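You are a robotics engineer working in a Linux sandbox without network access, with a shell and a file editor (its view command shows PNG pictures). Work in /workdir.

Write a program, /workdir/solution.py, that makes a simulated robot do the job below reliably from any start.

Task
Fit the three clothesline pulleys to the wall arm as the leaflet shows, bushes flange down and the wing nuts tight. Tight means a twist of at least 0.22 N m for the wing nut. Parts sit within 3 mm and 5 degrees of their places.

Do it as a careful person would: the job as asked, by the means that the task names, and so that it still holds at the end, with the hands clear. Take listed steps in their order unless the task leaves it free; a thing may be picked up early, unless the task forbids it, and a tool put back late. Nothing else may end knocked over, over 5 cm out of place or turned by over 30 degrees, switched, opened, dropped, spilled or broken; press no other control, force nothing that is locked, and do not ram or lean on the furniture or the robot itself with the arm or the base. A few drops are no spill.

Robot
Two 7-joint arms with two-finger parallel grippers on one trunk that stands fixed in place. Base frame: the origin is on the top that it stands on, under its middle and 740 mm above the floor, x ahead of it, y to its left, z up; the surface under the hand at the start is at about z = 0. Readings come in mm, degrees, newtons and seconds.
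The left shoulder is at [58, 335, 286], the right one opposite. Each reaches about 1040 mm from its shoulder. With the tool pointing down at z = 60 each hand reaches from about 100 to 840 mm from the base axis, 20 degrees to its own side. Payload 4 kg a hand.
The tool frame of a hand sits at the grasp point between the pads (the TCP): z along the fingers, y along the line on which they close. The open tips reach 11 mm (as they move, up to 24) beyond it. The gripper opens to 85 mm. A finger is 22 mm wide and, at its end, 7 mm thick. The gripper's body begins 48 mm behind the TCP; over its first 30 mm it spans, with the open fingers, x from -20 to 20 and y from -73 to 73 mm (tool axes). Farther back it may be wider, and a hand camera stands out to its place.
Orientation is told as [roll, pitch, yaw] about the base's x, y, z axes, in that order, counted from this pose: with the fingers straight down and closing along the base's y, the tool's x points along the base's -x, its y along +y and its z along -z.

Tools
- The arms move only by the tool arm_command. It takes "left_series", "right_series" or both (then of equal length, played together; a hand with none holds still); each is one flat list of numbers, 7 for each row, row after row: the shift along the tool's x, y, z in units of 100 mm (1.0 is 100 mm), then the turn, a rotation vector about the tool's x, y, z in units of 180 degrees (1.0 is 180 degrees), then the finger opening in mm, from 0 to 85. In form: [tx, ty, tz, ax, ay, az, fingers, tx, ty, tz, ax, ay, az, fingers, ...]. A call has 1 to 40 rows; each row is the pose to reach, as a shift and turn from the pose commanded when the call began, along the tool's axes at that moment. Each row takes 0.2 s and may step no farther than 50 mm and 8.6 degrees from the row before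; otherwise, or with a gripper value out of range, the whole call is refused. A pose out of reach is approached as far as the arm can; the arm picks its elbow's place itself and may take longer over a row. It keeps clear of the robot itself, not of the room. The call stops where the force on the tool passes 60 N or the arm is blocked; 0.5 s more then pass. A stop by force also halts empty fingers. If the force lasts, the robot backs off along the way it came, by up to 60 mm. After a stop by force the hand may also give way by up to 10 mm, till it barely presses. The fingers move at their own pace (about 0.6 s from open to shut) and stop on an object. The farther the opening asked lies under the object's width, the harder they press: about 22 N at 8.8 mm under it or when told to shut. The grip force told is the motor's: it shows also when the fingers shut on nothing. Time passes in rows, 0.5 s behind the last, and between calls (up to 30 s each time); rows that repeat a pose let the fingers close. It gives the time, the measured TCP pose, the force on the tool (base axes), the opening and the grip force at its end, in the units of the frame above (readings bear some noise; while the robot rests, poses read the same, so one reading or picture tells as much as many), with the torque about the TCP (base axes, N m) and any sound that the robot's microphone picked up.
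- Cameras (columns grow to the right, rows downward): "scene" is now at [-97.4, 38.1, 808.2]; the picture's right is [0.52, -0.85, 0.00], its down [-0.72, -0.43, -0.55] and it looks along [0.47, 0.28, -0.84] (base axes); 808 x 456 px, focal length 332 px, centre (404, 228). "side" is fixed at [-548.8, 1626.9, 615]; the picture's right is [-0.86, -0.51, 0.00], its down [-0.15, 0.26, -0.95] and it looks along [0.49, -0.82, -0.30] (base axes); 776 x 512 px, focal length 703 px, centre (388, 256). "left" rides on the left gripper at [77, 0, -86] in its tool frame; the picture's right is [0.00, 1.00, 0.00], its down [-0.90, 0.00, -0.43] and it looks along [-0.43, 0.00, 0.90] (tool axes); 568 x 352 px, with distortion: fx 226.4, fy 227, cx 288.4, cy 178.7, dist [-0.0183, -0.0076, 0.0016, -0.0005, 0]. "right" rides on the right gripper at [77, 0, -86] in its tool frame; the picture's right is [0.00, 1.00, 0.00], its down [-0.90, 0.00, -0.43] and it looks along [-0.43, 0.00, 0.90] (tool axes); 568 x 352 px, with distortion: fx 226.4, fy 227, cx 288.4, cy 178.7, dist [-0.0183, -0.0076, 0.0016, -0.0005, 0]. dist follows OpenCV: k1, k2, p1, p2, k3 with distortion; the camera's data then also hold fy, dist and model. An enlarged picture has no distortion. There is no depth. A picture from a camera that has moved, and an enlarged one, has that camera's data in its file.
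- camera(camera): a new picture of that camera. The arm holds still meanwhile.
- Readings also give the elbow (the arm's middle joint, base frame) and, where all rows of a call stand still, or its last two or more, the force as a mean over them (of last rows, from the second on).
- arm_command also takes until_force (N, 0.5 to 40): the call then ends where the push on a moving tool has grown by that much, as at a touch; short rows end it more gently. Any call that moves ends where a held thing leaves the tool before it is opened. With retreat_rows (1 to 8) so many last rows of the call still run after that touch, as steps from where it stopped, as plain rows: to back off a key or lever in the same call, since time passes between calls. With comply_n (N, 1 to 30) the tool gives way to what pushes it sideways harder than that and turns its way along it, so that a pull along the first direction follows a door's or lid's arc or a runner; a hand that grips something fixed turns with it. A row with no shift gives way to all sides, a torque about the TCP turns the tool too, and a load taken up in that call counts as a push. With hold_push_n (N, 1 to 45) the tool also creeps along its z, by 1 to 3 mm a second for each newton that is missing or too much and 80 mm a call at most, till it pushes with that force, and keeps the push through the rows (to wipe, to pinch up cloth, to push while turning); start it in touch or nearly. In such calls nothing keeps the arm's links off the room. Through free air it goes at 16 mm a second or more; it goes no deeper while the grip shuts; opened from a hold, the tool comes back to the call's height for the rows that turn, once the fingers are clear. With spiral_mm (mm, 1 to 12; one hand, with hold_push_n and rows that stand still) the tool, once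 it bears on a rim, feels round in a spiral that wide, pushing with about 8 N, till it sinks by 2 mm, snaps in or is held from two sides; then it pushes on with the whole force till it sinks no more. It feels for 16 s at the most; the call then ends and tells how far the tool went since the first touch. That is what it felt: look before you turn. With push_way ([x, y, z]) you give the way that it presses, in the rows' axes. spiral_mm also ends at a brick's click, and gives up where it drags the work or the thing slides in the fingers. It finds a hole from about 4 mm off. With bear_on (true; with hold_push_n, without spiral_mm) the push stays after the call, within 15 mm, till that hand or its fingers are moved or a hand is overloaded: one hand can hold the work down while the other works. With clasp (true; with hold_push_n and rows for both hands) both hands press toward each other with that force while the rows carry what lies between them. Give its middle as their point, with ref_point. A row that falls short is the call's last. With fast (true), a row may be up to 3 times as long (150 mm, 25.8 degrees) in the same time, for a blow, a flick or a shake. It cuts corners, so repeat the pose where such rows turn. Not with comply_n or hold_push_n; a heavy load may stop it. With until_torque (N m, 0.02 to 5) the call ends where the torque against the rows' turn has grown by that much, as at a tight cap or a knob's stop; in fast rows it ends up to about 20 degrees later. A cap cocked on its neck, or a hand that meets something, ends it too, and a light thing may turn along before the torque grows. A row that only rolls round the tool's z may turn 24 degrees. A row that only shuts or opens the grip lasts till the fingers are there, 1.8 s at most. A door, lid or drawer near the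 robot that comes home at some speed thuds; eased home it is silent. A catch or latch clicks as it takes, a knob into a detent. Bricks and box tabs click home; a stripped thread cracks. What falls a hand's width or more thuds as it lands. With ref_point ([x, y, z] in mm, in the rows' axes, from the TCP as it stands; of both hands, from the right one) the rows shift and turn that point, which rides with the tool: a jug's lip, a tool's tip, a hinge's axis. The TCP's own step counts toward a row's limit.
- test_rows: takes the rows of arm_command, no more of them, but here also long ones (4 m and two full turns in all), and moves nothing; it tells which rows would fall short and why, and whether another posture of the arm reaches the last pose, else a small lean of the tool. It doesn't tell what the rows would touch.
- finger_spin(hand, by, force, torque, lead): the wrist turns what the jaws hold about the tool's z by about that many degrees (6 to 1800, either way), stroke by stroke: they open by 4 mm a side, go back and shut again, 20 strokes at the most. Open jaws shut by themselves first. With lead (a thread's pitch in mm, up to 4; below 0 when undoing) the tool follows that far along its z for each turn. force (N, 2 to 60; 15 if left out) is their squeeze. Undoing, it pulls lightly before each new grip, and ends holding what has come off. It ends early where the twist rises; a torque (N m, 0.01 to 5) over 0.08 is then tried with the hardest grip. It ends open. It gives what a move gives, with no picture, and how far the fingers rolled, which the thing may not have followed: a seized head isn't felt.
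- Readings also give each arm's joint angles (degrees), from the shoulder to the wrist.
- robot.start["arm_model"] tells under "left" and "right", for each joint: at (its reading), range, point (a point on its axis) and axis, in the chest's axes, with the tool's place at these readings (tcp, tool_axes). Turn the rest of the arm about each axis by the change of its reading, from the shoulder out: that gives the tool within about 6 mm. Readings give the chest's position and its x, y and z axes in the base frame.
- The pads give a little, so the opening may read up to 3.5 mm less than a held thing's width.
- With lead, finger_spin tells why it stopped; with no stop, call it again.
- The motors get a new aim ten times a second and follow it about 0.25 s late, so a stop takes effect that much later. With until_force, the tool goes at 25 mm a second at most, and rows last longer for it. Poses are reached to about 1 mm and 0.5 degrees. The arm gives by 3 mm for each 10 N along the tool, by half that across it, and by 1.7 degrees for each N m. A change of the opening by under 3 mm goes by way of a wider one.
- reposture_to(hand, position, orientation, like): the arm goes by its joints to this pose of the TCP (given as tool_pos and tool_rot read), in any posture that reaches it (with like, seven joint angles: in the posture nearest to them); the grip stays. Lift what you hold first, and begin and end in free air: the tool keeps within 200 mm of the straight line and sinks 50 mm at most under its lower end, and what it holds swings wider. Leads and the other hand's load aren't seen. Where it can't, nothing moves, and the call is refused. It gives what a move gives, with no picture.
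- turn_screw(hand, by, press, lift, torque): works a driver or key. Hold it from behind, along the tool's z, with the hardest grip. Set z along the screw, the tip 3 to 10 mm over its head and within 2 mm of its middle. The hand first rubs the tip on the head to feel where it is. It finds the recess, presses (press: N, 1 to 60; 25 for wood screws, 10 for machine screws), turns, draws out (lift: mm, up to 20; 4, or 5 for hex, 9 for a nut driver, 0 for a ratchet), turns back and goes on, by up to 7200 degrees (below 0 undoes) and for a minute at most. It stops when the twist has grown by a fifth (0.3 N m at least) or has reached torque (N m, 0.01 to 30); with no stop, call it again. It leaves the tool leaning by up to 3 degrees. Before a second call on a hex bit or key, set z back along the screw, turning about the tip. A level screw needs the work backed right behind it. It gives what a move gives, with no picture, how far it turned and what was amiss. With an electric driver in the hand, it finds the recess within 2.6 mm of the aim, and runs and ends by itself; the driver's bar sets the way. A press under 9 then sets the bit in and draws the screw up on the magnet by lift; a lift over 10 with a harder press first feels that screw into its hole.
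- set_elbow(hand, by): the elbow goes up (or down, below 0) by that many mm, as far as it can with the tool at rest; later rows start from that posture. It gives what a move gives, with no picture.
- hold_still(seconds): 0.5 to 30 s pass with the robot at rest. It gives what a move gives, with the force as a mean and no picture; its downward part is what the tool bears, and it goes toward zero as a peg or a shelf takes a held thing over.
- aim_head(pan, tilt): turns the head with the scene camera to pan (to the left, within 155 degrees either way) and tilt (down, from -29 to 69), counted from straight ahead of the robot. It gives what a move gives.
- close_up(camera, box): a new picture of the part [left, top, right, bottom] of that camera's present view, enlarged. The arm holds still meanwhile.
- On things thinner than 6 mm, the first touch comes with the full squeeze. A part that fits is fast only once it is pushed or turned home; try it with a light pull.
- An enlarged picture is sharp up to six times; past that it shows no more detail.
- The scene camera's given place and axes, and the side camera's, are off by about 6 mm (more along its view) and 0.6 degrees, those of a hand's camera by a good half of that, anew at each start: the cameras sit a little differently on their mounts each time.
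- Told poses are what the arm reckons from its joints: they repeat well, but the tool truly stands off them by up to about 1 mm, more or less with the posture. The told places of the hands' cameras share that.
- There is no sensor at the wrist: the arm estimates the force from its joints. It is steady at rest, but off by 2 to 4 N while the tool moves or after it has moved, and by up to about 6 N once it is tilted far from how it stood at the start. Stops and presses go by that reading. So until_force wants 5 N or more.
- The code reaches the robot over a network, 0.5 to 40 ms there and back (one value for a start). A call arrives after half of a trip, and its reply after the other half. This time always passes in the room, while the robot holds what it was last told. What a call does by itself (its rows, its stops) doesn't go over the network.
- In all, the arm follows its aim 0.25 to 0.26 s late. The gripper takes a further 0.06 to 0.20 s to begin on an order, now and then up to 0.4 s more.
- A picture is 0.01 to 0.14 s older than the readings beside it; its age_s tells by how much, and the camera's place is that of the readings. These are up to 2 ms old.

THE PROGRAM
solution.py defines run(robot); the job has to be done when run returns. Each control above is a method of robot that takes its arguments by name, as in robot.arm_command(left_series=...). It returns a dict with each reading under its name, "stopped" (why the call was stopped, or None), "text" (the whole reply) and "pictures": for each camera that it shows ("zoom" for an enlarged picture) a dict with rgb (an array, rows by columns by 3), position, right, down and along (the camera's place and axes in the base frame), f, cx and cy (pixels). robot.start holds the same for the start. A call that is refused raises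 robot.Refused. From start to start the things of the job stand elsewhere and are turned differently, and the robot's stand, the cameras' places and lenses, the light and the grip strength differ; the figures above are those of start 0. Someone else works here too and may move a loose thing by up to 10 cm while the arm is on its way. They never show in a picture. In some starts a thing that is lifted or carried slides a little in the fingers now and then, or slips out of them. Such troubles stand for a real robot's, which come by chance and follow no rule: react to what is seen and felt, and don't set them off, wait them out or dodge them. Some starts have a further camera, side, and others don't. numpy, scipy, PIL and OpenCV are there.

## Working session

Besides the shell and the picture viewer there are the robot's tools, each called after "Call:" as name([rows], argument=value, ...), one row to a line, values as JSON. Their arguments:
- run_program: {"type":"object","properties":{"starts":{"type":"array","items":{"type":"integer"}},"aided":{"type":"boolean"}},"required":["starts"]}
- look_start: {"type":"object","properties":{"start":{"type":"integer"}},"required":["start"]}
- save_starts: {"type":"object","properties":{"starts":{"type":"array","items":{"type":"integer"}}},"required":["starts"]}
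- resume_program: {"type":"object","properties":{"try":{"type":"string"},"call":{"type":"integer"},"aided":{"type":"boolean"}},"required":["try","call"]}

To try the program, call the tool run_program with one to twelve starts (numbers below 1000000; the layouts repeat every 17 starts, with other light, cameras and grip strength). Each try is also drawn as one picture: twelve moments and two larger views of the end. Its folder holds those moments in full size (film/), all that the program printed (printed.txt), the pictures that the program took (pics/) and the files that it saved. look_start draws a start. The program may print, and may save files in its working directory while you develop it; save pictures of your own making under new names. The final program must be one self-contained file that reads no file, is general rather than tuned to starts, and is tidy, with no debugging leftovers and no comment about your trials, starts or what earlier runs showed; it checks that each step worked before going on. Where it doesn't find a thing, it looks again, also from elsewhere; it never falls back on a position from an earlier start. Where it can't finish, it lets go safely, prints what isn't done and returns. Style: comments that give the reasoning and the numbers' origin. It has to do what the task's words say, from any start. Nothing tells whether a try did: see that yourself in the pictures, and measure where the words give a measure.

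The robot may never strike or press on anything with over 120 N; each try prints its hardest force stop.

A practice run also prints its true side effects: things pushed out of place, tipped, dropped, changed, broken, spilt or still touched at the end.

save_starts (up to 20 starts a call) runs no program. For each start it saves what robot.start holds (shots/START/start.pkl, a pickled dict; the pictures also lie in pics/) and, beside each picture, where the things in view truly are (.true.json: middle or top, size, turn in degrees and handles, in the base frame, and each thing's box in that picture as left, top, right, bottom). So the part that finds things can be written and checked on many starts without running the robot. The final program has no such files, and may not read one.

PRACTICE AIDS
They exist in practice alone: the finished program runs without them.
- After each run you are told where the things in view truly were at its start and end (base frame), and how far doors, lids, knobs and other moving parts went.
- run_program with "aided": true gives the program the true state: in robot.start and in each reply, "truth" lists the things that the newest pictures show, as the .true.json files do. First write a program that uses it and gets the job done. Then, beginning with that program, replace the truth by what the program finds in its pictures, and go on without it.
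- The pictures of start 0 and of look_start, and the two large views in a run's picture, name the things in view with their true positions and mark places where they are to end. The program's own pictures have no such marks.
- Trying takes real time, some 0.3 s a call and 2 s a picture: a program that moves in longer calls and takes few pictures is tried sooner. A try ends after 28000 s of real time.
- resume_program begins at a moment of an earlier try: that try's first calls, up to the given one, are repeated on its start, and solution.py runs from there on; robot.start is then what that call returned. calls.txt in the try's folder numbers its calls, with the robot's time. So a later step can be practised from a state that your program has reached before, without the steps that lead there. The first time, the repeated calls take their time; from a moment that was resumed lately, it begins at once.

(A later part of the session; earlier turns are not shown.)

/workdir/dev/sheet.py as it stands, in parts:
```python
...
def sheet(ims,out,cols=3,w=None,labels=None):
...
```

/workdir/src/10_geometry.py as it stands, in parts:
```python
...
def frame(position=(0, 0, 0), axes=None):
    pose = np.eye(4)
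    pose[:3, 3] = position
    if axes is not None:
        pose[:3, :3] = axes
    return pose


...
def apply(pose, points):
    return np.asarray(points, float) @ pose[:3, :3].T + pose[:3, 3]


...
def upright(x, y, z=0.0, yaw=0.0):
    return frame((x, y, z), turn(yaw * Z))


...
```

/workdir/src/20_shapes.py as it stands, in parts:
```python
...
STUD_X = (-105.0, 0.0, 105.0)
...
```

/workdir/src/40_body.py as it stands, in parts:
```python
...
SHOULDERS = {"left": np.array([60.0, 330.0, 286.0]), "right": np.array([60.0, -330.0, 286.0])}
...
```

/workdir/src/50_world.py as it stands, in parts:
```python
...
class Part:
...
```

```bash
cd /workdir && cat dev/dbg.py dev/sheet.py dev/base0.py dev/x0.py dev/x1.py dev/t10.py dev/e10.py; cat shots/0/pics/000_scene.true.json | head -c 2500
```

```text
import sys,pickle,glob,os,json,time
sys.path.insert(0,'/workdir/dev')
from sheet import sheet
for f in sorted(glob.glob('/workdir/src/*.py')): exec(compile(open(f).read(),f,'exec'))
np.set_printoptions(suppress=True,precision=2,linewidth=170)
def draw(view,shape,pose,screens=(),im=None,col=(255,0,0),k=1):
    if im is None: im=cv2.resize(view.rgb,None,fx=k,fy=k,interpolation=cv2.INTER_CUBIC)
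    P,_=edges_in_view(view,shape,pose,screens)
    for u in view.project(apply(pose,P)):
        if abs(u).max()<5000: cv2.circle(im,tuple(np.round(((u+.5)*k-.5)*16).astype(int)),12,col,-1,cv2.LINE_AA,4)
    return im
def six(T): return np.r_[T[:3,3],Rotation.from_matrix(T[:3,:3]).as_euler('xyz',degrees=True)]
import sys,cv2,numpy as np
def sheet(ims,out,cols=3,w=None,labels=None):
    H=max(i.shape[0] for i in ims); W=max(i.shape[1] for i in ims)
    if w:
        ims=[cv2.resize(i,(w,int(i.shape[0]*w/i.shape[1])),interpolation=cv2.INTER_AREA) for i in ims]
        H=max(i.shape[0] for i in ims); W=w
    rows=-(-len(ims)//cols); g=np.zeros((rows*H,cols*W,3),np.uint8)
    for k,i in enumerate(ims):
        r,c=divmod(k,cols); i=np.ascontiguousarray(i).copy()
        cv2.putText(i,str(labels[k] if labels else k),(4,16),0,0.55,(255,255,0),1,cv2.LINE_AA)
        g[r*H:r*H+i.shape[0],c*W:c*W+i.shape[1]]=i
    cv2.imwrite(out,g[...,::-1])
import numpy as np, json, pickle, time, os
from scipy.spatial.transform import Rotation as Rot
R0=np.diag([-1.,1.,-1.])
def rot_of(rpy): return Rot.from_euler('xyz',rpy,degrees=True).as_matrix()@R0
def down(yaw,pitch=0): return rot_of([0,pitch,yaw])
class B:
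    def __init__(s,robot):
        s.robot=robot; s.r=dict(robot.start); s.grip={h:min(85,robot.start[h+'_opening']) for h in ('left','right')}; s.log=[]
    def call(s,name,**k):
        t=time.time()
        r=getattr(s.robot,name)(**k); s.r.update({a:b for a,b in r.items()}); s.last=r
        s.dt=time.time()-t
        return r
    def pose(s,h): return np.array(s.r[h+'_tool_pos']),rot_of(s.r[h+'_tool_rot'])
    def rows(s,h,p,R,grip,step=40,ang=8):
        p0,Ra=s.pose(h)
        d=Ra.T@(np.array(p,float)-p0); w=Rot.from_matrix(Ra.T@R).as_rotvec(degrees=True)
        n=max(1,int(np.ceil(max(np.linalg.norm(d)/step,np.linalg.norm(w)/ang))))
        return [list(d*i/n/100)+list(w*i/n/180)+[grip] for i in range(1,n+1)]
    def send(s,h,rows,**k):
        r=s.call('arm_command',**{h+'_series':[float(v) for row in rows for v in row]},**k)
        s.grip[h]=rows[-1][6]
        return r
    def move(s,h,p,R=None,grip=None,step=40,ang=8,hold=0,**k):
        if R is None: R=s.pose(h)[1]
        if grip is None: grip=s.grip[h]
        rows=s.rows(h,p,R,grip,step,ang); rows+= [rows[-1]]*hold
        r=s.send(h,rows,**k); s.show(h,'move %s'%np.round(p,1)); return r
    def fingers(s,h,g):
        r=s.send(h,[[0]*6+[g]]); s.show(h,'fingers %s'%g); return r
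    def show(s,h,tag=''):
        r=s.r
        extra={k:v for k,v in s.last.items() if k not in ('text','truth','pictures','stopped','time_s') and not k.startswith(('left_','right_','chest','head'))}
        print(tag,'| t',r['time_s'],r[h+'_tool_pos'],r[h+'_tool_rot'],'F',r[h+'_ft_force'],'T',r[h+'_torque'],'op',r[h+'_opening'],r[h+'_finger_force'],'q',r[h+'_joint angles'],r['stopped'],extra,'dt %.1f'%s.dt)
    def rest(s,t=0.5): return s.call('hold_still',seconds=t)
    def shot(s,cam,P=None,half=30,tag=''):
        if P is None:
            pic=s.call('camera',camera=cam)['pictures'][cam]
        else:
            c=s.caminfo(cam); d=np.array(P)-c['position']; z=d@c['along']
            u=c['cx']+c['f']*(d@c['right'])/z; v=c['cy']+c['f']*(d@c['down'])/z
            H,W=c['shape']; hv=half*c['f']/z; hu=hv*W/H
            box=[int(max(0,u-hu)),int(max(0,v-hv)),int(min(W,u+hu)),int(min(H,v+hv))]
            pic=s.call('close_up',camera=cam,box=box)['pictures']['zoom']
        s.log.append(dict(tag=tag,cam=cam,pic=pic,r={k:v for k,v in s.r.items() if k not in('pictures','text')}))
        return pic
    def caminfo(s,cam):
        if cam in('left','right'):
            p,R=s.pose(cam)
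            return dict(position=p+R@[77,0,-86],right=R@[0,1,0],down=R@[-.902,0,-.431],along=R@[-.431,0,.902],f=226.4,cx=288.4,cy=178.7,shape=(352,568))
        if cam not in s.r['pictures'] : s.call('camera',camera=cam)
        c=dict(s.r['pictures'][cam]); c['shape']=c['rgb'].shape[:2]; return c
    def save(s): pickle.dump(s.log,open('log.pkl','wb'))
    def truth(s,name): return [t for t in s.r['truth'] if t['name']==name]
def tip_reach(w): return 11+(np.sqrt(57.15**2-(w/2-4.9)**2)-43)*13/14.1
def fingers_shape(w):
    t=tip_reach(w)
    return Shape(*[block((-11.5,11.5),sorted((s*(w/2+.2),s*(w/2+9))),(t-60,t+.5)) for s in(1,-1)])
def six(T): return np.round(np.r_[T[:3,3],Rotation.from_matrix(T[:3,:3]).as_euler('xyz',degrees=True)],2)
class X1(B):
    mount={'left':np.eye(4),'right':np.eye(4)}
    def T(s,h): return frame(*s.pose(h))
    def see(s,h,shape,pose,half,lee,yaws=(0,),rng=8,tag='',screens=(),mid=10,axes=np.eye(3)):
        s.rest(.5)
        v=View(s.shot(h,apply(pose,[0,0,mid]),half,tag),s.mount[h]); ray=unit(pose[:3,3]-v.eye)
        scr=[(fingers_shape(s.r[h+'_opening']),s.T(h))]+list(screens)
        a,p=search(v,shape,[pose@upright(0,0,0,a) for a in yaws],grid(1,rng*X,rng*Y),1,scr)
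        a2,p=search(v,shape,[shifted(p,ray*d) for d in (span(6,1) if lee[2]>1 else [0])],grid(.4,1.2*X,1.2*Y),.4,scr)
        q,p=refine(v,shape,p,lee,scr,axes); print('SEE',tag,round(a,2),round(a2,2),round(q,2),six(p))
        s.log[-1].update(pose=p,mount=s.mount[h]); return v,p
    def go(s,h,p,R=None,tol=.3,**k):
        R=s.pose(h)[1] if R is None else R
        s.move(h,p,R,**k)
        for _ in range(3):
            s.rest(.5)
            if length(s.pose(h)[0]-p)<tol and length(turn_of(s.pose(h)[1].T@R))<.25: break
            s.move(h,p,R)
    def calib(s,h,shape,pose,yaws,half):
        obs=[]
        for k,y in enumerate(yaws):
            s.move(h,pose[:3,3]+[0,0,65],down(y))
            v,p=s.see(h,shape,pose,half,(9,9,9,2,2,5),tag='cal'); obs.append((v.told,apply(inverse(v.told),p[:3,3])))
        def res(x):
            m=frame(x[:3],turn(x[3:6]))
            return np.r_[np.concatenate([(apply(t@m,q)-np.r_[x[6:],0])/.2 for t,q in obs]),x[:3]/3,x[3:6]/.1]
        o=least_squares(res,np.r_[np.zeros(6),pose[:2,3]]); print('CAL',o.x.round(2),(o.fun[:-6]*.2).round(2))
        s.mount[h]=frame(o.x[:3],turn(o.x[3:6]))
    def pick(s,h,shape,pose,yaw,w,tipz,half,tag):
        z=tipz+tip_reach(w)
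        s.move(h,np.r_[s.pose(h)[0][:2],140]); s.move(h,np.r_[pose[:2,3],140],down(yaw),grip=min(85,w+20)); s.move(h,np.r_[pose[:2,3],z+35])
        v,p=s.see(h,shape,pose,half,(9,9,.5,.3,.3,5),tag=tag,rng=4)
        if shape in(GUARD,NUT): yaw+=wrapped(heading(p[:3,0])-yaw,180)
        s.go(h,np.r_[p[:2,3],z],down(yaw),step=15)
        s.fingers(h,0); held=inverse(s.T(h))@p; print('held',six(held))
        s.move(h,np.r_[p[:2,3],140])
        return held
    def inhand(s,h,shape,held,half,tag):
        v,p=s.see(h,shape,s.T(h)@held,half,(3,.5,1.5,1,8,3),tag=tag,rng=3,axes=s.pose(h)[1]); held=inverse(s.T(h))@p; print('held',six(held)); return held
    def put(s,h,shape,held,stud,yaw,seat,half,tag,tshape,tz,screens=()):
        R=down(yaw); z=70-held[2,3]*-1
        s.move(h,np.r_[stud,140]-R[:,0]*45,R); s.move(h,np.r_[stud,z]-R[:,0]*45,R)
        v,p=s.see(h,tshape,upright(*stud,tz),22,(9,9,.5,.2,.2,5),tag=tag+'target',rng=4,mid=40-tz,screens=screens)
        s.move(h,np.r_[p[:2,3],z],R)
        held=s.inhand(h,shape,held,half,tag+'held')
        pz=31.4 if shape is GUARD else 0
        off=R@apply(held,[0,0,pz]); top=40 if shape is SHEAVE else 55
        s.go(h,np.r_[p[:2,3],top+4]-off,R,step=15)
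        return p[:2,3],off,pz
np.set_printoptions(suppress=True,precision=2,linewidth=200)
class X2(X1):
    def __init__(s,robot):
        super().__init__(robot); s.cmd={h:s.T(h) for h in('left','right')}
    def rows(s,h,p,R,grip,step=40,ang=8):
        p0,Ra=s.cmd[h][:3,3],s.cmd[h][:3,:3]
        d=Ra.T@(np.array(p,float)-p0); w=Rot.from_matrix(Ra.T@R).as_rotvec(degrees=True)
        n=max(1,int(np.ceil(max(np.linalg.norm(d)/step,np.linalg.norm(w)/ang))))
        return [list(d*i/n/100)+list(w*i/n/180)+[grip] for i in range(1,n+1)]
    def send(s,h,rows,**k):
        r=super().send(h,rows,**k); l=np.array(rows[-1],float)
        s.cmd[h]=s.cmd[h]@frame(l[:3]*100,turn(l[3:6]*180))
        if r['stopped'] or any('out of reach' in k for k in r) or 'hold_push_n' in k: s.cmd[h]=s.T(h)
        return r
    def move(s,h,p,R=None,**k): return super().move(h,p,s.cmd[h][:3,:3] if R is None else R,**k)
    def err(s,h): T=s.T(h); return np.r_[T[:3,3]-s.cmd[h][:3,3],turn_of(T[:3,:3]@s.cmd[h][:3,:3].T)]
    def go(s,h,p,R=None,tol=.3,**k): s.move(h,p,R,**k); s.rest(.5); print('ERR',s.err(h))
exec(open('/workdir/dev/dbg.py').read())
def rot_of(rpy): return Rotation.from_euler('xyz',rpy,degrees=True).as_matrix()@FINGERS_DOWN
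def robot_balls(s):
    B=[MAST_BALLS[:-1]]
    for h in('left','right'):
        T=frame(s[h+'_tool_pos'],rot_of(s[h+'_tool_rot']))
        B+=[arm_balls(h,np.array([s[h+'_elbow']]),T[None],hand_balls(s[h+'_opening']))[0],pedestal_balls(h)]
    return np.vstack(B)
def cover(view,balls):
    m=np.zeros(view.rgb.shape[:2],np.uint8)
    ring=np.array([[np.cos(a),np.sin(a)] for a in np.linspace(0,2*np.pi,12,endpoint=False)])
    for b in balls:
        d=b[:3]-view.eye
        if d@view.pose[:3,2]<b[3]*1.1: continue
        u=unit(np.cross(d,view.pose[:3,0])); w=unit(np.cross(d,u))
        cv2.fillConvexPoly(m,view.project(b[:3]+(b[3]*1.15)*(ring[:,:1]*u+ring[:,1:]*w)).round().astype(np.int32),1)
    return m
def find_outline(view,level,mask,corners,band,yaws,places,contrast):
    sides=[line_points(a,b,1e9)+(a,b) for a,b in zip(corners,np.roll(corners,-1,0))]
    P=[];N=[]; nrm=unit(np.cross(corners[1]-corners[0],corners[2]-corners[1])); per=length(corners-np.roll(corners,-1,0)).sum()
    for a,b in zip(corners,np.roll(corners,-1,0)):
        p,t=line_points(a,b,per/64); P.append(p); N.append(np.cross(t,nrm))
    P=np.vstack(P);N=np.vstack(N)
    img=np.where(mask,np.nan,cv2.GaussianBlur(level,(0,0),1.)).astype(np.float32)
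    def score(yaw,places,band):
        R=turn(yaw*Z); v=[cv2.remap(img,view.project((P+s*band*N)@R.T+places[:,None]).astype(np.float32),None,cv2.INTER_LINEAR,borderValue=np.nan) for s in(-1,1)]
        sc=np.nansum(np.clip((v[0]-v[1])/contrast,-1,1),1)/len(P); return sc.max(),yaw,places[sc.argmax()]
    allb=[score(y,places,band) for y in yaws]
    best=max(allb,key=lambda b:b[0]); dy=yaws[1]-yaws[0]
    for k in(2,4):
        best=max((score(best[1]+y,best[2]+grid(band/k/2,band*X*3/k,band*Y*3/k),max(band/k,6)) for y in span(dy*3/k,dy/k/2)),key=lambda b:b[0])
    return best[0],upright(*best[2],best[1]),max([0]+[b[0] for b in allb if abs(wrapped(b[1]-best[1],180))>15])
def rect(x0,x1,w,z0,z1): return np.array([[x0,-w,z0],[x1,-w,z1],[x1,w,z1],[x0,w,z0]],float)
if __name__=='__main__':
  ims=[]
  for k in sorted(int(d) for d in os.listdir('shots')):
    s=pickle.load(open(f'shots/{k}/start.pkl','rb')); v=View(s['pictures']['scene']); t0=time.time()
    T=json.load(open(f'shots/{k}/pics/000_scene.true.json'))['things']
    L=[t for t in T if t['name']=='leaflet'][0]; W=[t for t in T if t['name']=='wall arm'][0]
    c=np.log(v.rgb.astype(np.float32)+8); blue=2*c[...,2]-c[...,0]-c[...,1]; m=cover(v,robot_balls(s))
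    TB=rect(-400,400,700,0,0); LF=rect(0,145,210,0,262); DK=rect(-180,140,27,16,16)
    a,tb,a2=find_outline(v,blue,m,TB,30,np.arange(0,180,3.),grid(30,390*X,690*Y)*0+grid(30,390*X,690*Y) if 0 else grid(30,690*X,690*Y),.15)
    b,lf,b2=find_outline(v,c.mean(2),m,LF,16,np.arange(-90,90,5.)+heading(tb[:3,3]*0+X),apply(tb,grid(16,400*X,700*Y)),.3)
    m2=m.copy(); cv2.fillConvexPoly(m2,v.project(apply(lf,rect(-10,150,225,-5,280))).astype(np.int32),1)
    d,dk,d2=find_outline(v,-blue,m2,DK,12,np.arange(0,180,4.),apply(tb,grid(12,380*X,680*Y)),.15)
    print(k,'table %.2f %.2f'%(a,a2),six(tb)[[0,1,5]].round(),'leaf %.2f %.2f'%(b,b2),(apply(lf,[96,0,0])[:2]-L['centre'][:2]).round(),round(wrapped(six(lf)[5]-90-L['yaw']),1),'arm %.2f %.2f'%(d,d2),(apply(dk,[-20,0,0])[:2]-W['centre'][:2]).round(),round(wrapped(six(dk)[5]-W['yaw'],180),1),'%.1fs'%(time.time()-t0))
    im=v.rgb.copy(); im[m>0]//=2
    for p,C in((tb,TB),(lf,LF),(dk,DK)): cv2.polylines(im,[v.project(apply(p,C)).round().astype(np.int32)],True,(255,0,0),1)
    if k in(0,4,5,15): ims.append(im)
  sheet(ims,'tmp/a.png',2,w=640)
def run(robot):
    b=X2(robot); print('wall clock',time.time()%10000)
    def rp(h,p,yaw,sw=0):
        T=frame(p,down(yaw)); q=joints_for(h,T[None],sw)[0]; t=b.r['time_s']; q0=np.array(b.r[h+'_joint angles'])
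        try: b.call('reposture_to',hand=h,position=[float(v) for v in p],orientation=[0,0,yaw],like=[float(v) for v in q])
        except robot.Refused as e: print('REFUSED',h,p,yaw,q,e); return
        b.cmd[h]=T; print(h,p,yaw,'took %.1f'%(b.r['time_s']-t),'dt %.1f'%b.dt,'max dq %.0f'%abs(q-q0).max(),'q-like',np.array(b.r[h+'_joint angles'])-q,'err',b.err(h),b.r['stopped'],[k for k in b.last if not k.startswith(('left_','right_','chest','head'))])
        b.rest(.5); print('    rest',b.err(h))
    rp('left',[330,480,200],170); rp('left',[200,650,150],-90); rp('left',[400,250,150],60); rp('left',[400,250,150],60,30); rp('left',[250,-100,150],180); rp('left',[250,600,300],180)
    rp('right',[300,250,150],180); rp('right',[300,-100,150],90);  rp('right',[300,-100,150],-10)
    b.move('right',[300,-100,140]); print(b.err('right'))
    print('wall clock',time.time()%10000)
{"time_s": 0.0, "things": [{"name": "wall arm", "centre": [347.0, 150.0, 40.0], "size": [325.0, 90.0, 80.0], "yaw": -85.0, "tilt": 0, "foot_top_z": [0.0, 80.0], "box": [392, 207, 514, 289]}, {"name": "flanged bush", "centre": [230.0, 282.0, 12.0], "size": [24.0, 24.0, 24.0], "yaw": 63.0, "tilt": 0, "foot_top_z": [0.0, 24.0], "box": [385, 261, 394, 271]}, {"name": "pulley sheave", "centre": [348.0, 453.0, 9.0], "size": [48.0, 46.0, 18.0], "yaw": -9.0, "tilt": 0, "foot_top_z": [0.0, 18.0], "box": [354, 201, 370, 217]}, {"name": "line guard", "centre": [187.0, -103.0, 18.0], "size": [28.0, 63.0, 36.0], "yaw": 0.0, "tilt": 0, "foot_top_z": [0.0, 36.0], "box": [505, 343, 540, 371]}, {"name": "flanged bush", "centre": [142.0, 301.0, 12.0], "size": [24.0, 24.0, 24.0], "yaw": 128.0, "tilt": 0, "foot_top_z": [0.0, 24.0], "box": [360, 283, 370, 294]}, {"name": "pulley sheave", "centre": [193.0, 619.0, 9.0], "size":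 [48.0, 46.0, 18.0], "yaw": 165.0, "tilt": 0, "foot_top_z": [0.0, 18.0]}, {"name": "line guard", "centre": [596.0, -91.0, 18.0], "size": [28.0, 63.0, 36.0], "yaw": -62.0, "tilt": 0, "foot_top_z": [0.0, 36.0], "box": [559, 213, 578, 239]}, {"name": "flanged bush", "centre": [507.0, 620.0, 12.0], "size": [24.0, 24.0, 24.0], "yaw": 145.0, "tilt": 0, "foot_top_z": [0.0, 24.0], "box": [345, 151, 352, 160]}, {"name": "pulley sheave", "centre": [386.0, 561.0, 9.0], "size": [48.0, 46.0, 18.0], "yaw": -45.0, "tilt": 0, "foot_top_z": [0.0, 18.0], "box": [333, 178, 349, 194]}, {"name": "line guard", "centre": [273.0, -241.0, 18.0], "size": [28.0, 63.0, 36.0], "yaw": 129.0, "tilt": 0, "foot_top_z": [0.0, 36.0], "box": [579, 339, 610, 372]}, {"name": "wing nut", "centre": [195.0, -216.0, 11.0], "size": [41.0, 19.0, 22.0], "yaw": 161.0, "tilt": 0, "foot_top_z": [0.0, 22.0], "box": [565, 374, 579, 389]}, {"name": "wing nut", "centre": [457.0, -3.0, 11.0], "size": [41.0, 19.0, 22.0], "yaw": 179.0, "tilt": 0, "foot_top_z": [0.0, 22.0], "box": [516, 243, 525, 255]}, {"name": "wing nut", "centre": [418.0, -70.0, 11.0], "size": [41.0, 19.0, 22.0], "yaw": -129.0, "tilt": 0, "foot_top_z": [0.0, 22.0], "box": [535, 264, 546, 278]}, {"name": "leaflet", "centre": [616.0, 226.0, 133.0], "size": [420.0, 193.0, 265.0], "yaw": -91.0, "tilt": 0, "foot_top_z": [0.0, 265.0], "box": [397, 77, 574, 232]}]}
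```

View /workdir/start0/pics/000_scene.png

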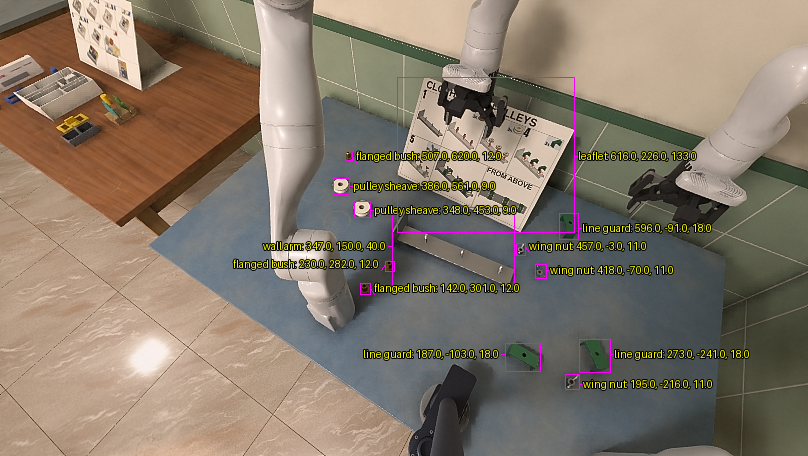

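View /workdir/start0/pics/000_side.png

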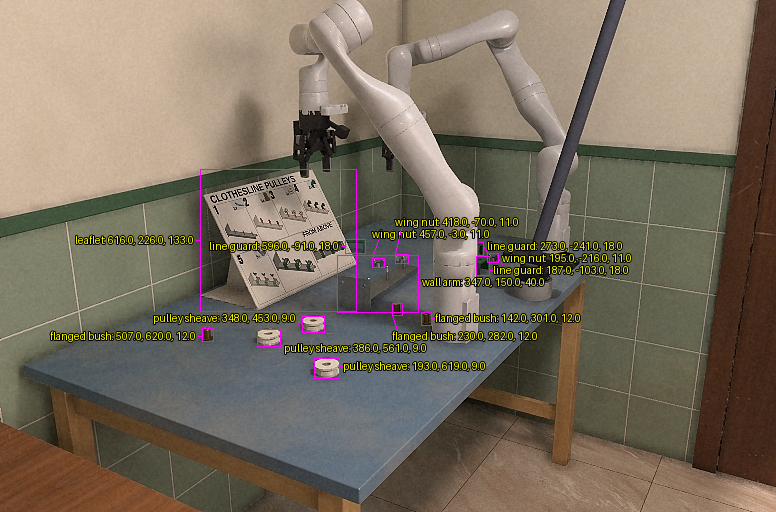

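```bash
cd /workdir && cat > dev/lay.py <<'EOF'
exec(open('/workdir/dev/dbg.py').read())
def things(k):
    out={}
    for f in glob.glob(f'/workdir/shots/{k}/pics/000_*.true.json'):
        for t in json.load(open(f))['things']: out[(t['name'],tuple(t['centre']))]=t
    return list(out.values())
NAMES={'flanged bush':BUSHES,'pulley sheave':SHEAVES,'line guard':GUARDS,'wing nut':NUTS}
def part_of(t):
    k=NAMES[t['name']]; return Part(k,upright(t['centre'][0],t['centre'][1],t['foot_top_z'][0],t['yaw']+(90 if k is NUTS else 0)))
def arm_of(t): return upright(t['centre'][0],t['centre'][1],0,t['yaw'])@frame((22.5,0,0))
def leaf_of(t): return upright(t['centre'][0],t['centre'][1],0,t['yaw']+90)@frame((-96,0,0))
if __name__=='__main__':
    ims=[]
    for k in range(17):
        im=np.full((300,420,3),255,np.uint8); px=lambda p:(int(250-p[1]/4),int(250-p[0]/4))
        T=things(k); n=0
        for t in T:
            if t['name'] in NAMES:
                n+=1
                cv2.circle(im,px(t['centre']),{'f':3,'p':6,'l':7,'w':4}[t['name'][0]],{'f':(255,120,0),'p':(150,150,150),'l':(0,150,0),'w':(0,0,255)}[t['name'][0]],-1)
            if t['name']=='wall arm':
                W=arm_of(t); cv2.line(im,px(apply(W,[-185,0,0])),px(apply(W,[140,0,0])),(200,200,200),12); cv2.line(im,px(apply(W,[-185,-45,0])),px(apply(W,[-185,45,0])),(0,0,0),2)
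                for x in STUD_X: cv2.circle(im,px(apply(W,[x,0,0])),2,(0,0,0),-1)
            if t['name']=='leaflet':
                L=leaf_of(t); cv2.polylines(im,[np.array([px(apply(L,p)) for p in([0,-210,0],[0,210,0],[193,210,0],[193,-210,0])])],True,(0,0,0),1)
        for h in SHOULDERS: cv2.circle(im,px(SHOULDERS[h]),12,(255,0,0),1); cv2.circle(im,px(SHOULDERS[h]),60,(255,200,200),1); cv2.circle(im,px(SHOULDERS[h]),180,(255,200,200),1)
        cv2.circle(im,px([0,0]),12,(0,0,0),1); ims.append(im); print(k,n,[t['name'] for t in T if t['name'] not in NAMES and t['name'] not in('wall arm','leaflet')])
    sheet(ims,'/workdir/tmp/a.png',5,w=330)
EOF
python3 dev/lay.py
```

```text
0 12 []
1 12 []
2 12 []
3 12 []
4 12 []
5 12 []
6 12 []
7 12 []
8 12 []
9 12 []
10 12 []
11 12 []
12 12 []
13 12 []
14 12 []
15 12 []
16 12 []
```

View /workdir/tmp/a.png

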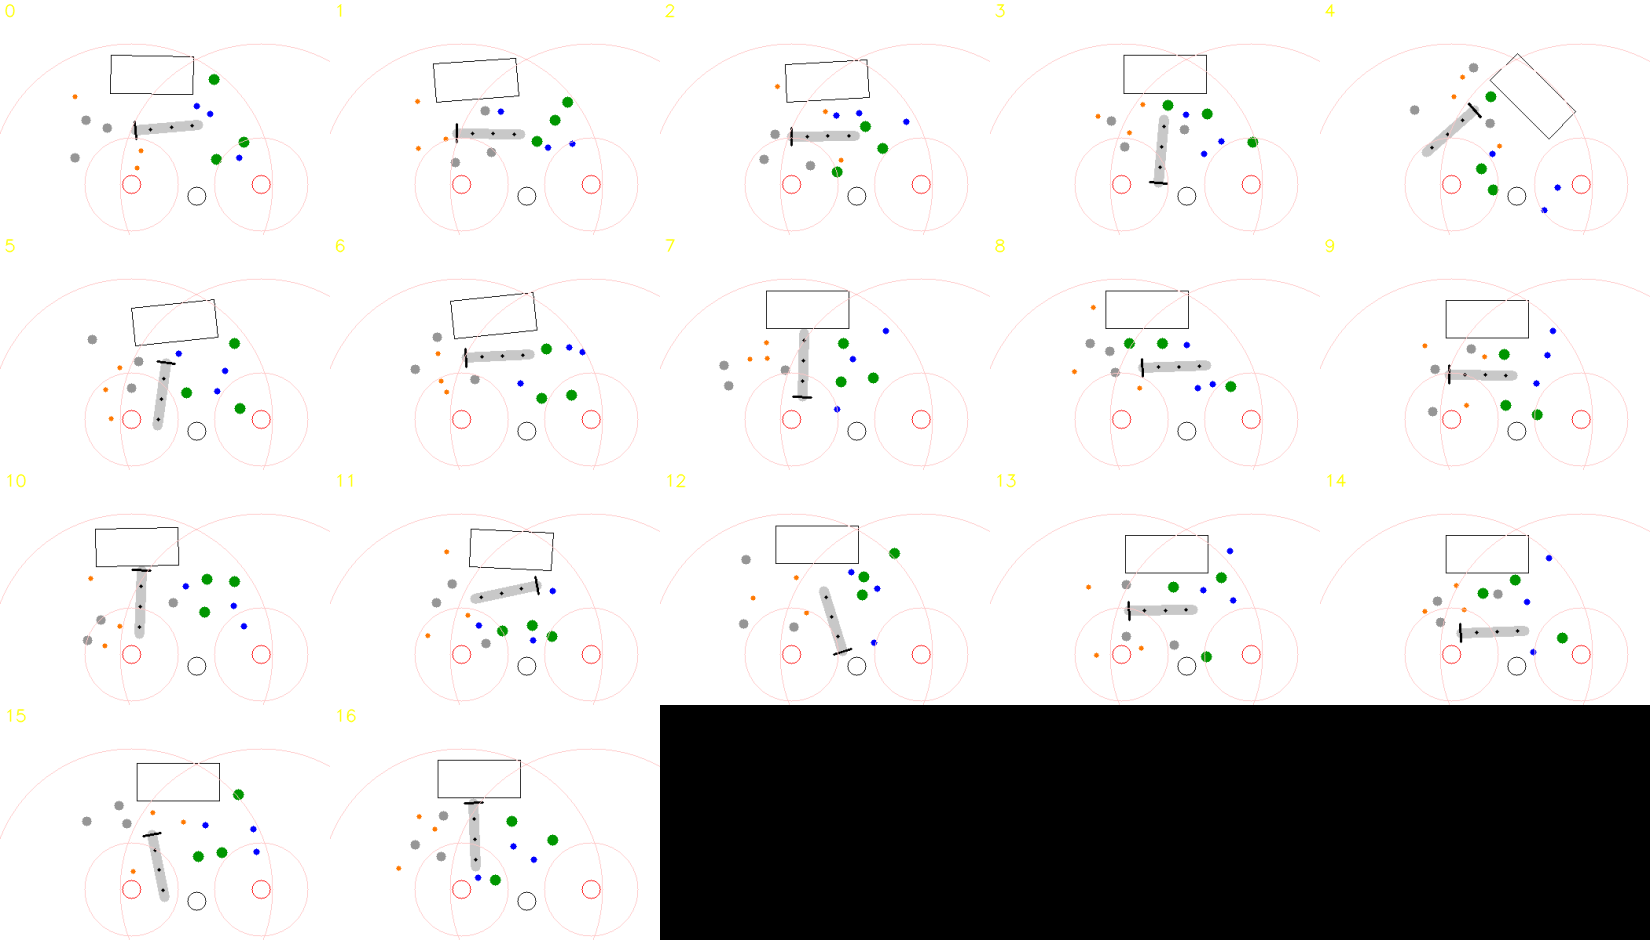

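```bash
cd /workdir && ls runs runs/007_start0 && ls runs/007_start0/pics | head -12 && cat $(ls runs/007_start0/pics/*zoom*.json | head -1) && head -8 runs/007_start0/calls.txt | cut -c1-250; nproc; free -g | head -2; df -h /workdir | tail -1; python3 -c "
import pickle;s=pickle.load(open('shots/4/start.pkl','rb'));print([j['range'] for j in s['arm_model']['left']['joints']] if 'joints' in s['arm_model']['left'] else s['arm_model']['left']);print(s.keys())"; cat dev/e8.py dev/e9.py dev/t11.py
```

```text
runs:
002_start0
003_start0
004_start0
005_start0
006_start0
007_start0
008_start0
009_start0
010_start0
011_start0
012_start0
012_start1
012_start13
012_start2
012_start6
012_start8

runs/007_start0:
calls.txt
film
film.png
log.pkl
pics
printed.txt
solution.py
095_zoom.json
095_zoom.png
099_zoom.json
099_zoom.png
102_zoom.json
102_zoom.png
110_zoom.json
110_zoom.png
119_zoom.json
119_zoom.png
122_zoom.json
122_zoom.png
{"position": [358.6, -21.5, 149.3], "right": [0.6274, 0.7787, -0.0002], "down": [0.7032, -0.5665, 0.4298], "along": [0.3346, -0.2699, -0.9029], "f": 1078.3, "cx": 288.1, "cy": 119.4, "age_s": 0.041}1 1.9 s arm_command
2 3.3 s arm_command
3 4.5 s arm_command
4 5.5 s hold_still
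5 5.6 s close_up
6 8.6 s arm_command
7 9.7 s hold_still
8 9.7 s close_up
2
               total        used        free      shared  buff/cache   available
Mem:               3           0           3           0           0           3
/dev/vda        252G  1.8G   80G   3% /
{'at': [18.2, 11.77, 50.47, 92.09, -9.17, 80.59, -146.86], 'range': [[-175.0, 175.0], [-126.0, 126.0], [-175.0, 175.0], [2.0, 145.0], [-175.0, 175.0], [-117.0, 117.0], [-175.0, 175.0]], 'point': [[60.0, 330.0, -128.3], [61.7, 335.1, 0.0], [104.4, 327.8, 206.0], [148.5, 309.0, 410.9], [323.8, 416.2, 375.4], [411.3, 473.2, 357.9], [411.1, 473.0, 190.5]], 'axis': [[0.0, 0.0, -1.0], [0.3124, 0.95, 0.0], [0.1938, -0.0637, 0.979], [-0.5185, 0.8405, 0.1574], [0.8252, 0.54, -0.1655], [-0.5475, 0.8368, 0.0003], [-0.0018, -0.0009, -1.0]], 'slides': [False, False, False, False, False, False, False], 'tcp': [410.9, 472.8, 48.4], 'tool_axes': [[-1.0, -0.001, 0.0018], [-0.001, 1.0, -0.0009], [-0.0018, -0.0009, -1.0]]}
dict_keys(['stopped', 'text', 'time_s', 'left_tool_pos', 'left_tool_rot', 'left_ft_force', 'left_torque', 'left_opening', 'left_finger_force', 'left_joint angles', 'left_elbow', 'right_tool_pos', 'right_tool_rot', 'right_ft_force', 'right_torque', 'right_opening', 'right_finger_force', 'right_joint angles', 'right_elbow', 'chest position', 'chest axes', 'head pan, tilt', 'pictures', 'arm_model'])
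def run(robot):
    b=X2(robot); h='right'
    def roll(a,step=24,**k):
        n=int(np.ceil(abs(a)/step)); g=b.grip[h]
        b.send(h,[[0,0,0,0,0,a*i/n/180,g] for i in range(1,n+1)],**k); b.show(h,'roll %s'%a)
    b.move(h,[349,128.2,78.3],down(-170),grip=52)
    for k,step in enumerate((12,15,18,12,12,12,12)):
        roll(-180,step); b.fingers(h,0); b.move(h,b.cmd[h][:3,3]-.625*Z); roll(180,step,until_torque=.15)
        if b.r['stopped']: break
        b.fingers(h,52)
    b.rest(); b.show(h,'rest')
    for i in range(8):
        roll(4,2); b.rest(); b.show(h,'rest')
        if abs(b.r[h+'_torque'][2])>.45: break
    b.fingers(h,55); b.rest(); b.show(h,'rest')
    b.shot(h,[349,128,60],30,'nut')
    b.save()
def run(robot):
    b=X2(robot); h='right'
    def show(h,tag=''):
        r=b.r; print(tag,r['time_s'],r[h+'_tool_pos'],r[h+'_tool_rot'],'F',r[h+'_ft_force'],'T',r[h+'_torque'],'op',r[h+'_opening'],(r['stopped'] or '')[:60])
    b.show=show
    def roll(a,step=24,**k):
        n=int(np.ceil(abs(a)/step)); g=b.grip[h]
        b.send(h,[[0,0,0,0,0,a*i/n/180,g] for i in range(1,n+1)],**k); b.show(h,'roll %s'%a)
    def look():
        b.shot(h,[349,128,60],30,'nut'); print([t for t in b.r['truth'] if t['name'] in('wing nut','wall arm') and abs(t['centre'][1]-140)<30])
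    b.move(h,[348.5,128.5,73],down(53),grip=55); look()
    b.fingers(h,0); b.move(h,[348.5,128.5,69])
    roll(20,5)
    for i in range(14):
        roll(3,3)
        if b.r[h+'_torque'][2]>.9: break
        if i%4==3: look()
    look()
    b.fingers(h,55); b.rest(); b.show(h,'rest')
    look()
    b.save()
__name__='x'
exec(open('/workdir/dev/t10.py').read())
TABLE=Shape(Slab([(-700,0),(700,0),(700,-1),(-700,-1)],(-400,400),spacing=8))
E=[]
for k in sorted(int(d) for d in os.listdir('shots')):
    s=pickle.load(open(f'shots/{k}/start.pkl','rb')); v=View(s['pictures']['scene']); t0=time.time()
    T=json.load(open(f'shots/{k}/pics/000_scene.true.json'))['things']
    L=[t for t in T if t['name']=='leaflet'][0]; W=[t for t in T if t['name']=='wall arm'][0]
    c=np.log(v.rgb.astype(np.float32)+8); blue=2*c[...,2]-c[...,0]-c[...,1]; m=cover(v,robot_balls(s))
    TB=rect(-400,400,700,0,0); LF=rect(0,145,210,0,262); DK=rect(-180,140,27,16,16)
    a,tb,a2=find_outline(v,blue,m,TB,30,np.arange(0,180,3.),grid(30,690*X,690*Y),.15)
    b,lf,b2=find_outline(v,c.mean(2),m,LF,16,np.arange(-90,90,5.),apply(tb,grid(16,400*X,700*Y)),.3)
    m2=m.copy(); cv2.fillConvexPoly(m2,v.project(apply(lf,rect(-10,150,225,-5,280))).astype(np.int32),1)
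    sh=v.shows
    def shows(p,margin=0): 
        q=np.clip(p.round().astype(int),0,v.size-1); return sh(p,margin)&(m2[q[...,1],q[...,0]]==0)
    v.shows=shows
    q,A=refine(v,TABLE,tb,(40,40,20,1.5,1.5,2),reach=30)
    q,A=refine(v,TABLE,A,(40,40,20,1.5,1.5,2),reach=10)
    n=A[:3,2]; R=turn(np.degrees(np.cross(n,Z))); C=frame(v.eye-R@v.eye,R); C=shifted(C,-Z*(C@A)[2,3])
    v2=View(s['pictures']['scene'],inverse(v.told)@C@v.told)
    b,lf2,b2=find_outline(v2,c.mean(2),m,LF,16,six(lf)[5]+span(5,5),lf[:3,3]+grid(16,64*X,64*Y),.3)
    out=[]
    for vv,l in((v,lf),(v2,lf2)):
        d,dk,d2=find_outline(vv,-blue,m2,DK,12,W['yaw']+span(4,4),np.r_[W['centre'][:2],0]+grid(12,72*X,72*Y),.15)
        if abs(wrapped(six(dk)[5]-W['yaw']))>90: print('flip')
        out+=list(apply(l,[96,0,0])[:2]-L['centre'][:2])+list(apply(dk,[-22.5,0,0])[:2]-W['centre'][:2])
    E.append(out); print(k,'%.2f'%q,six(A)[2:5].round(1),'dz %.1f'%(v2.eye-v.eye)[2],np.round(out),six(C@A)[[0,1,5]].round())
E=np.array(E); print(E.mean(0),E.std(0),abs(E).max(0))
```

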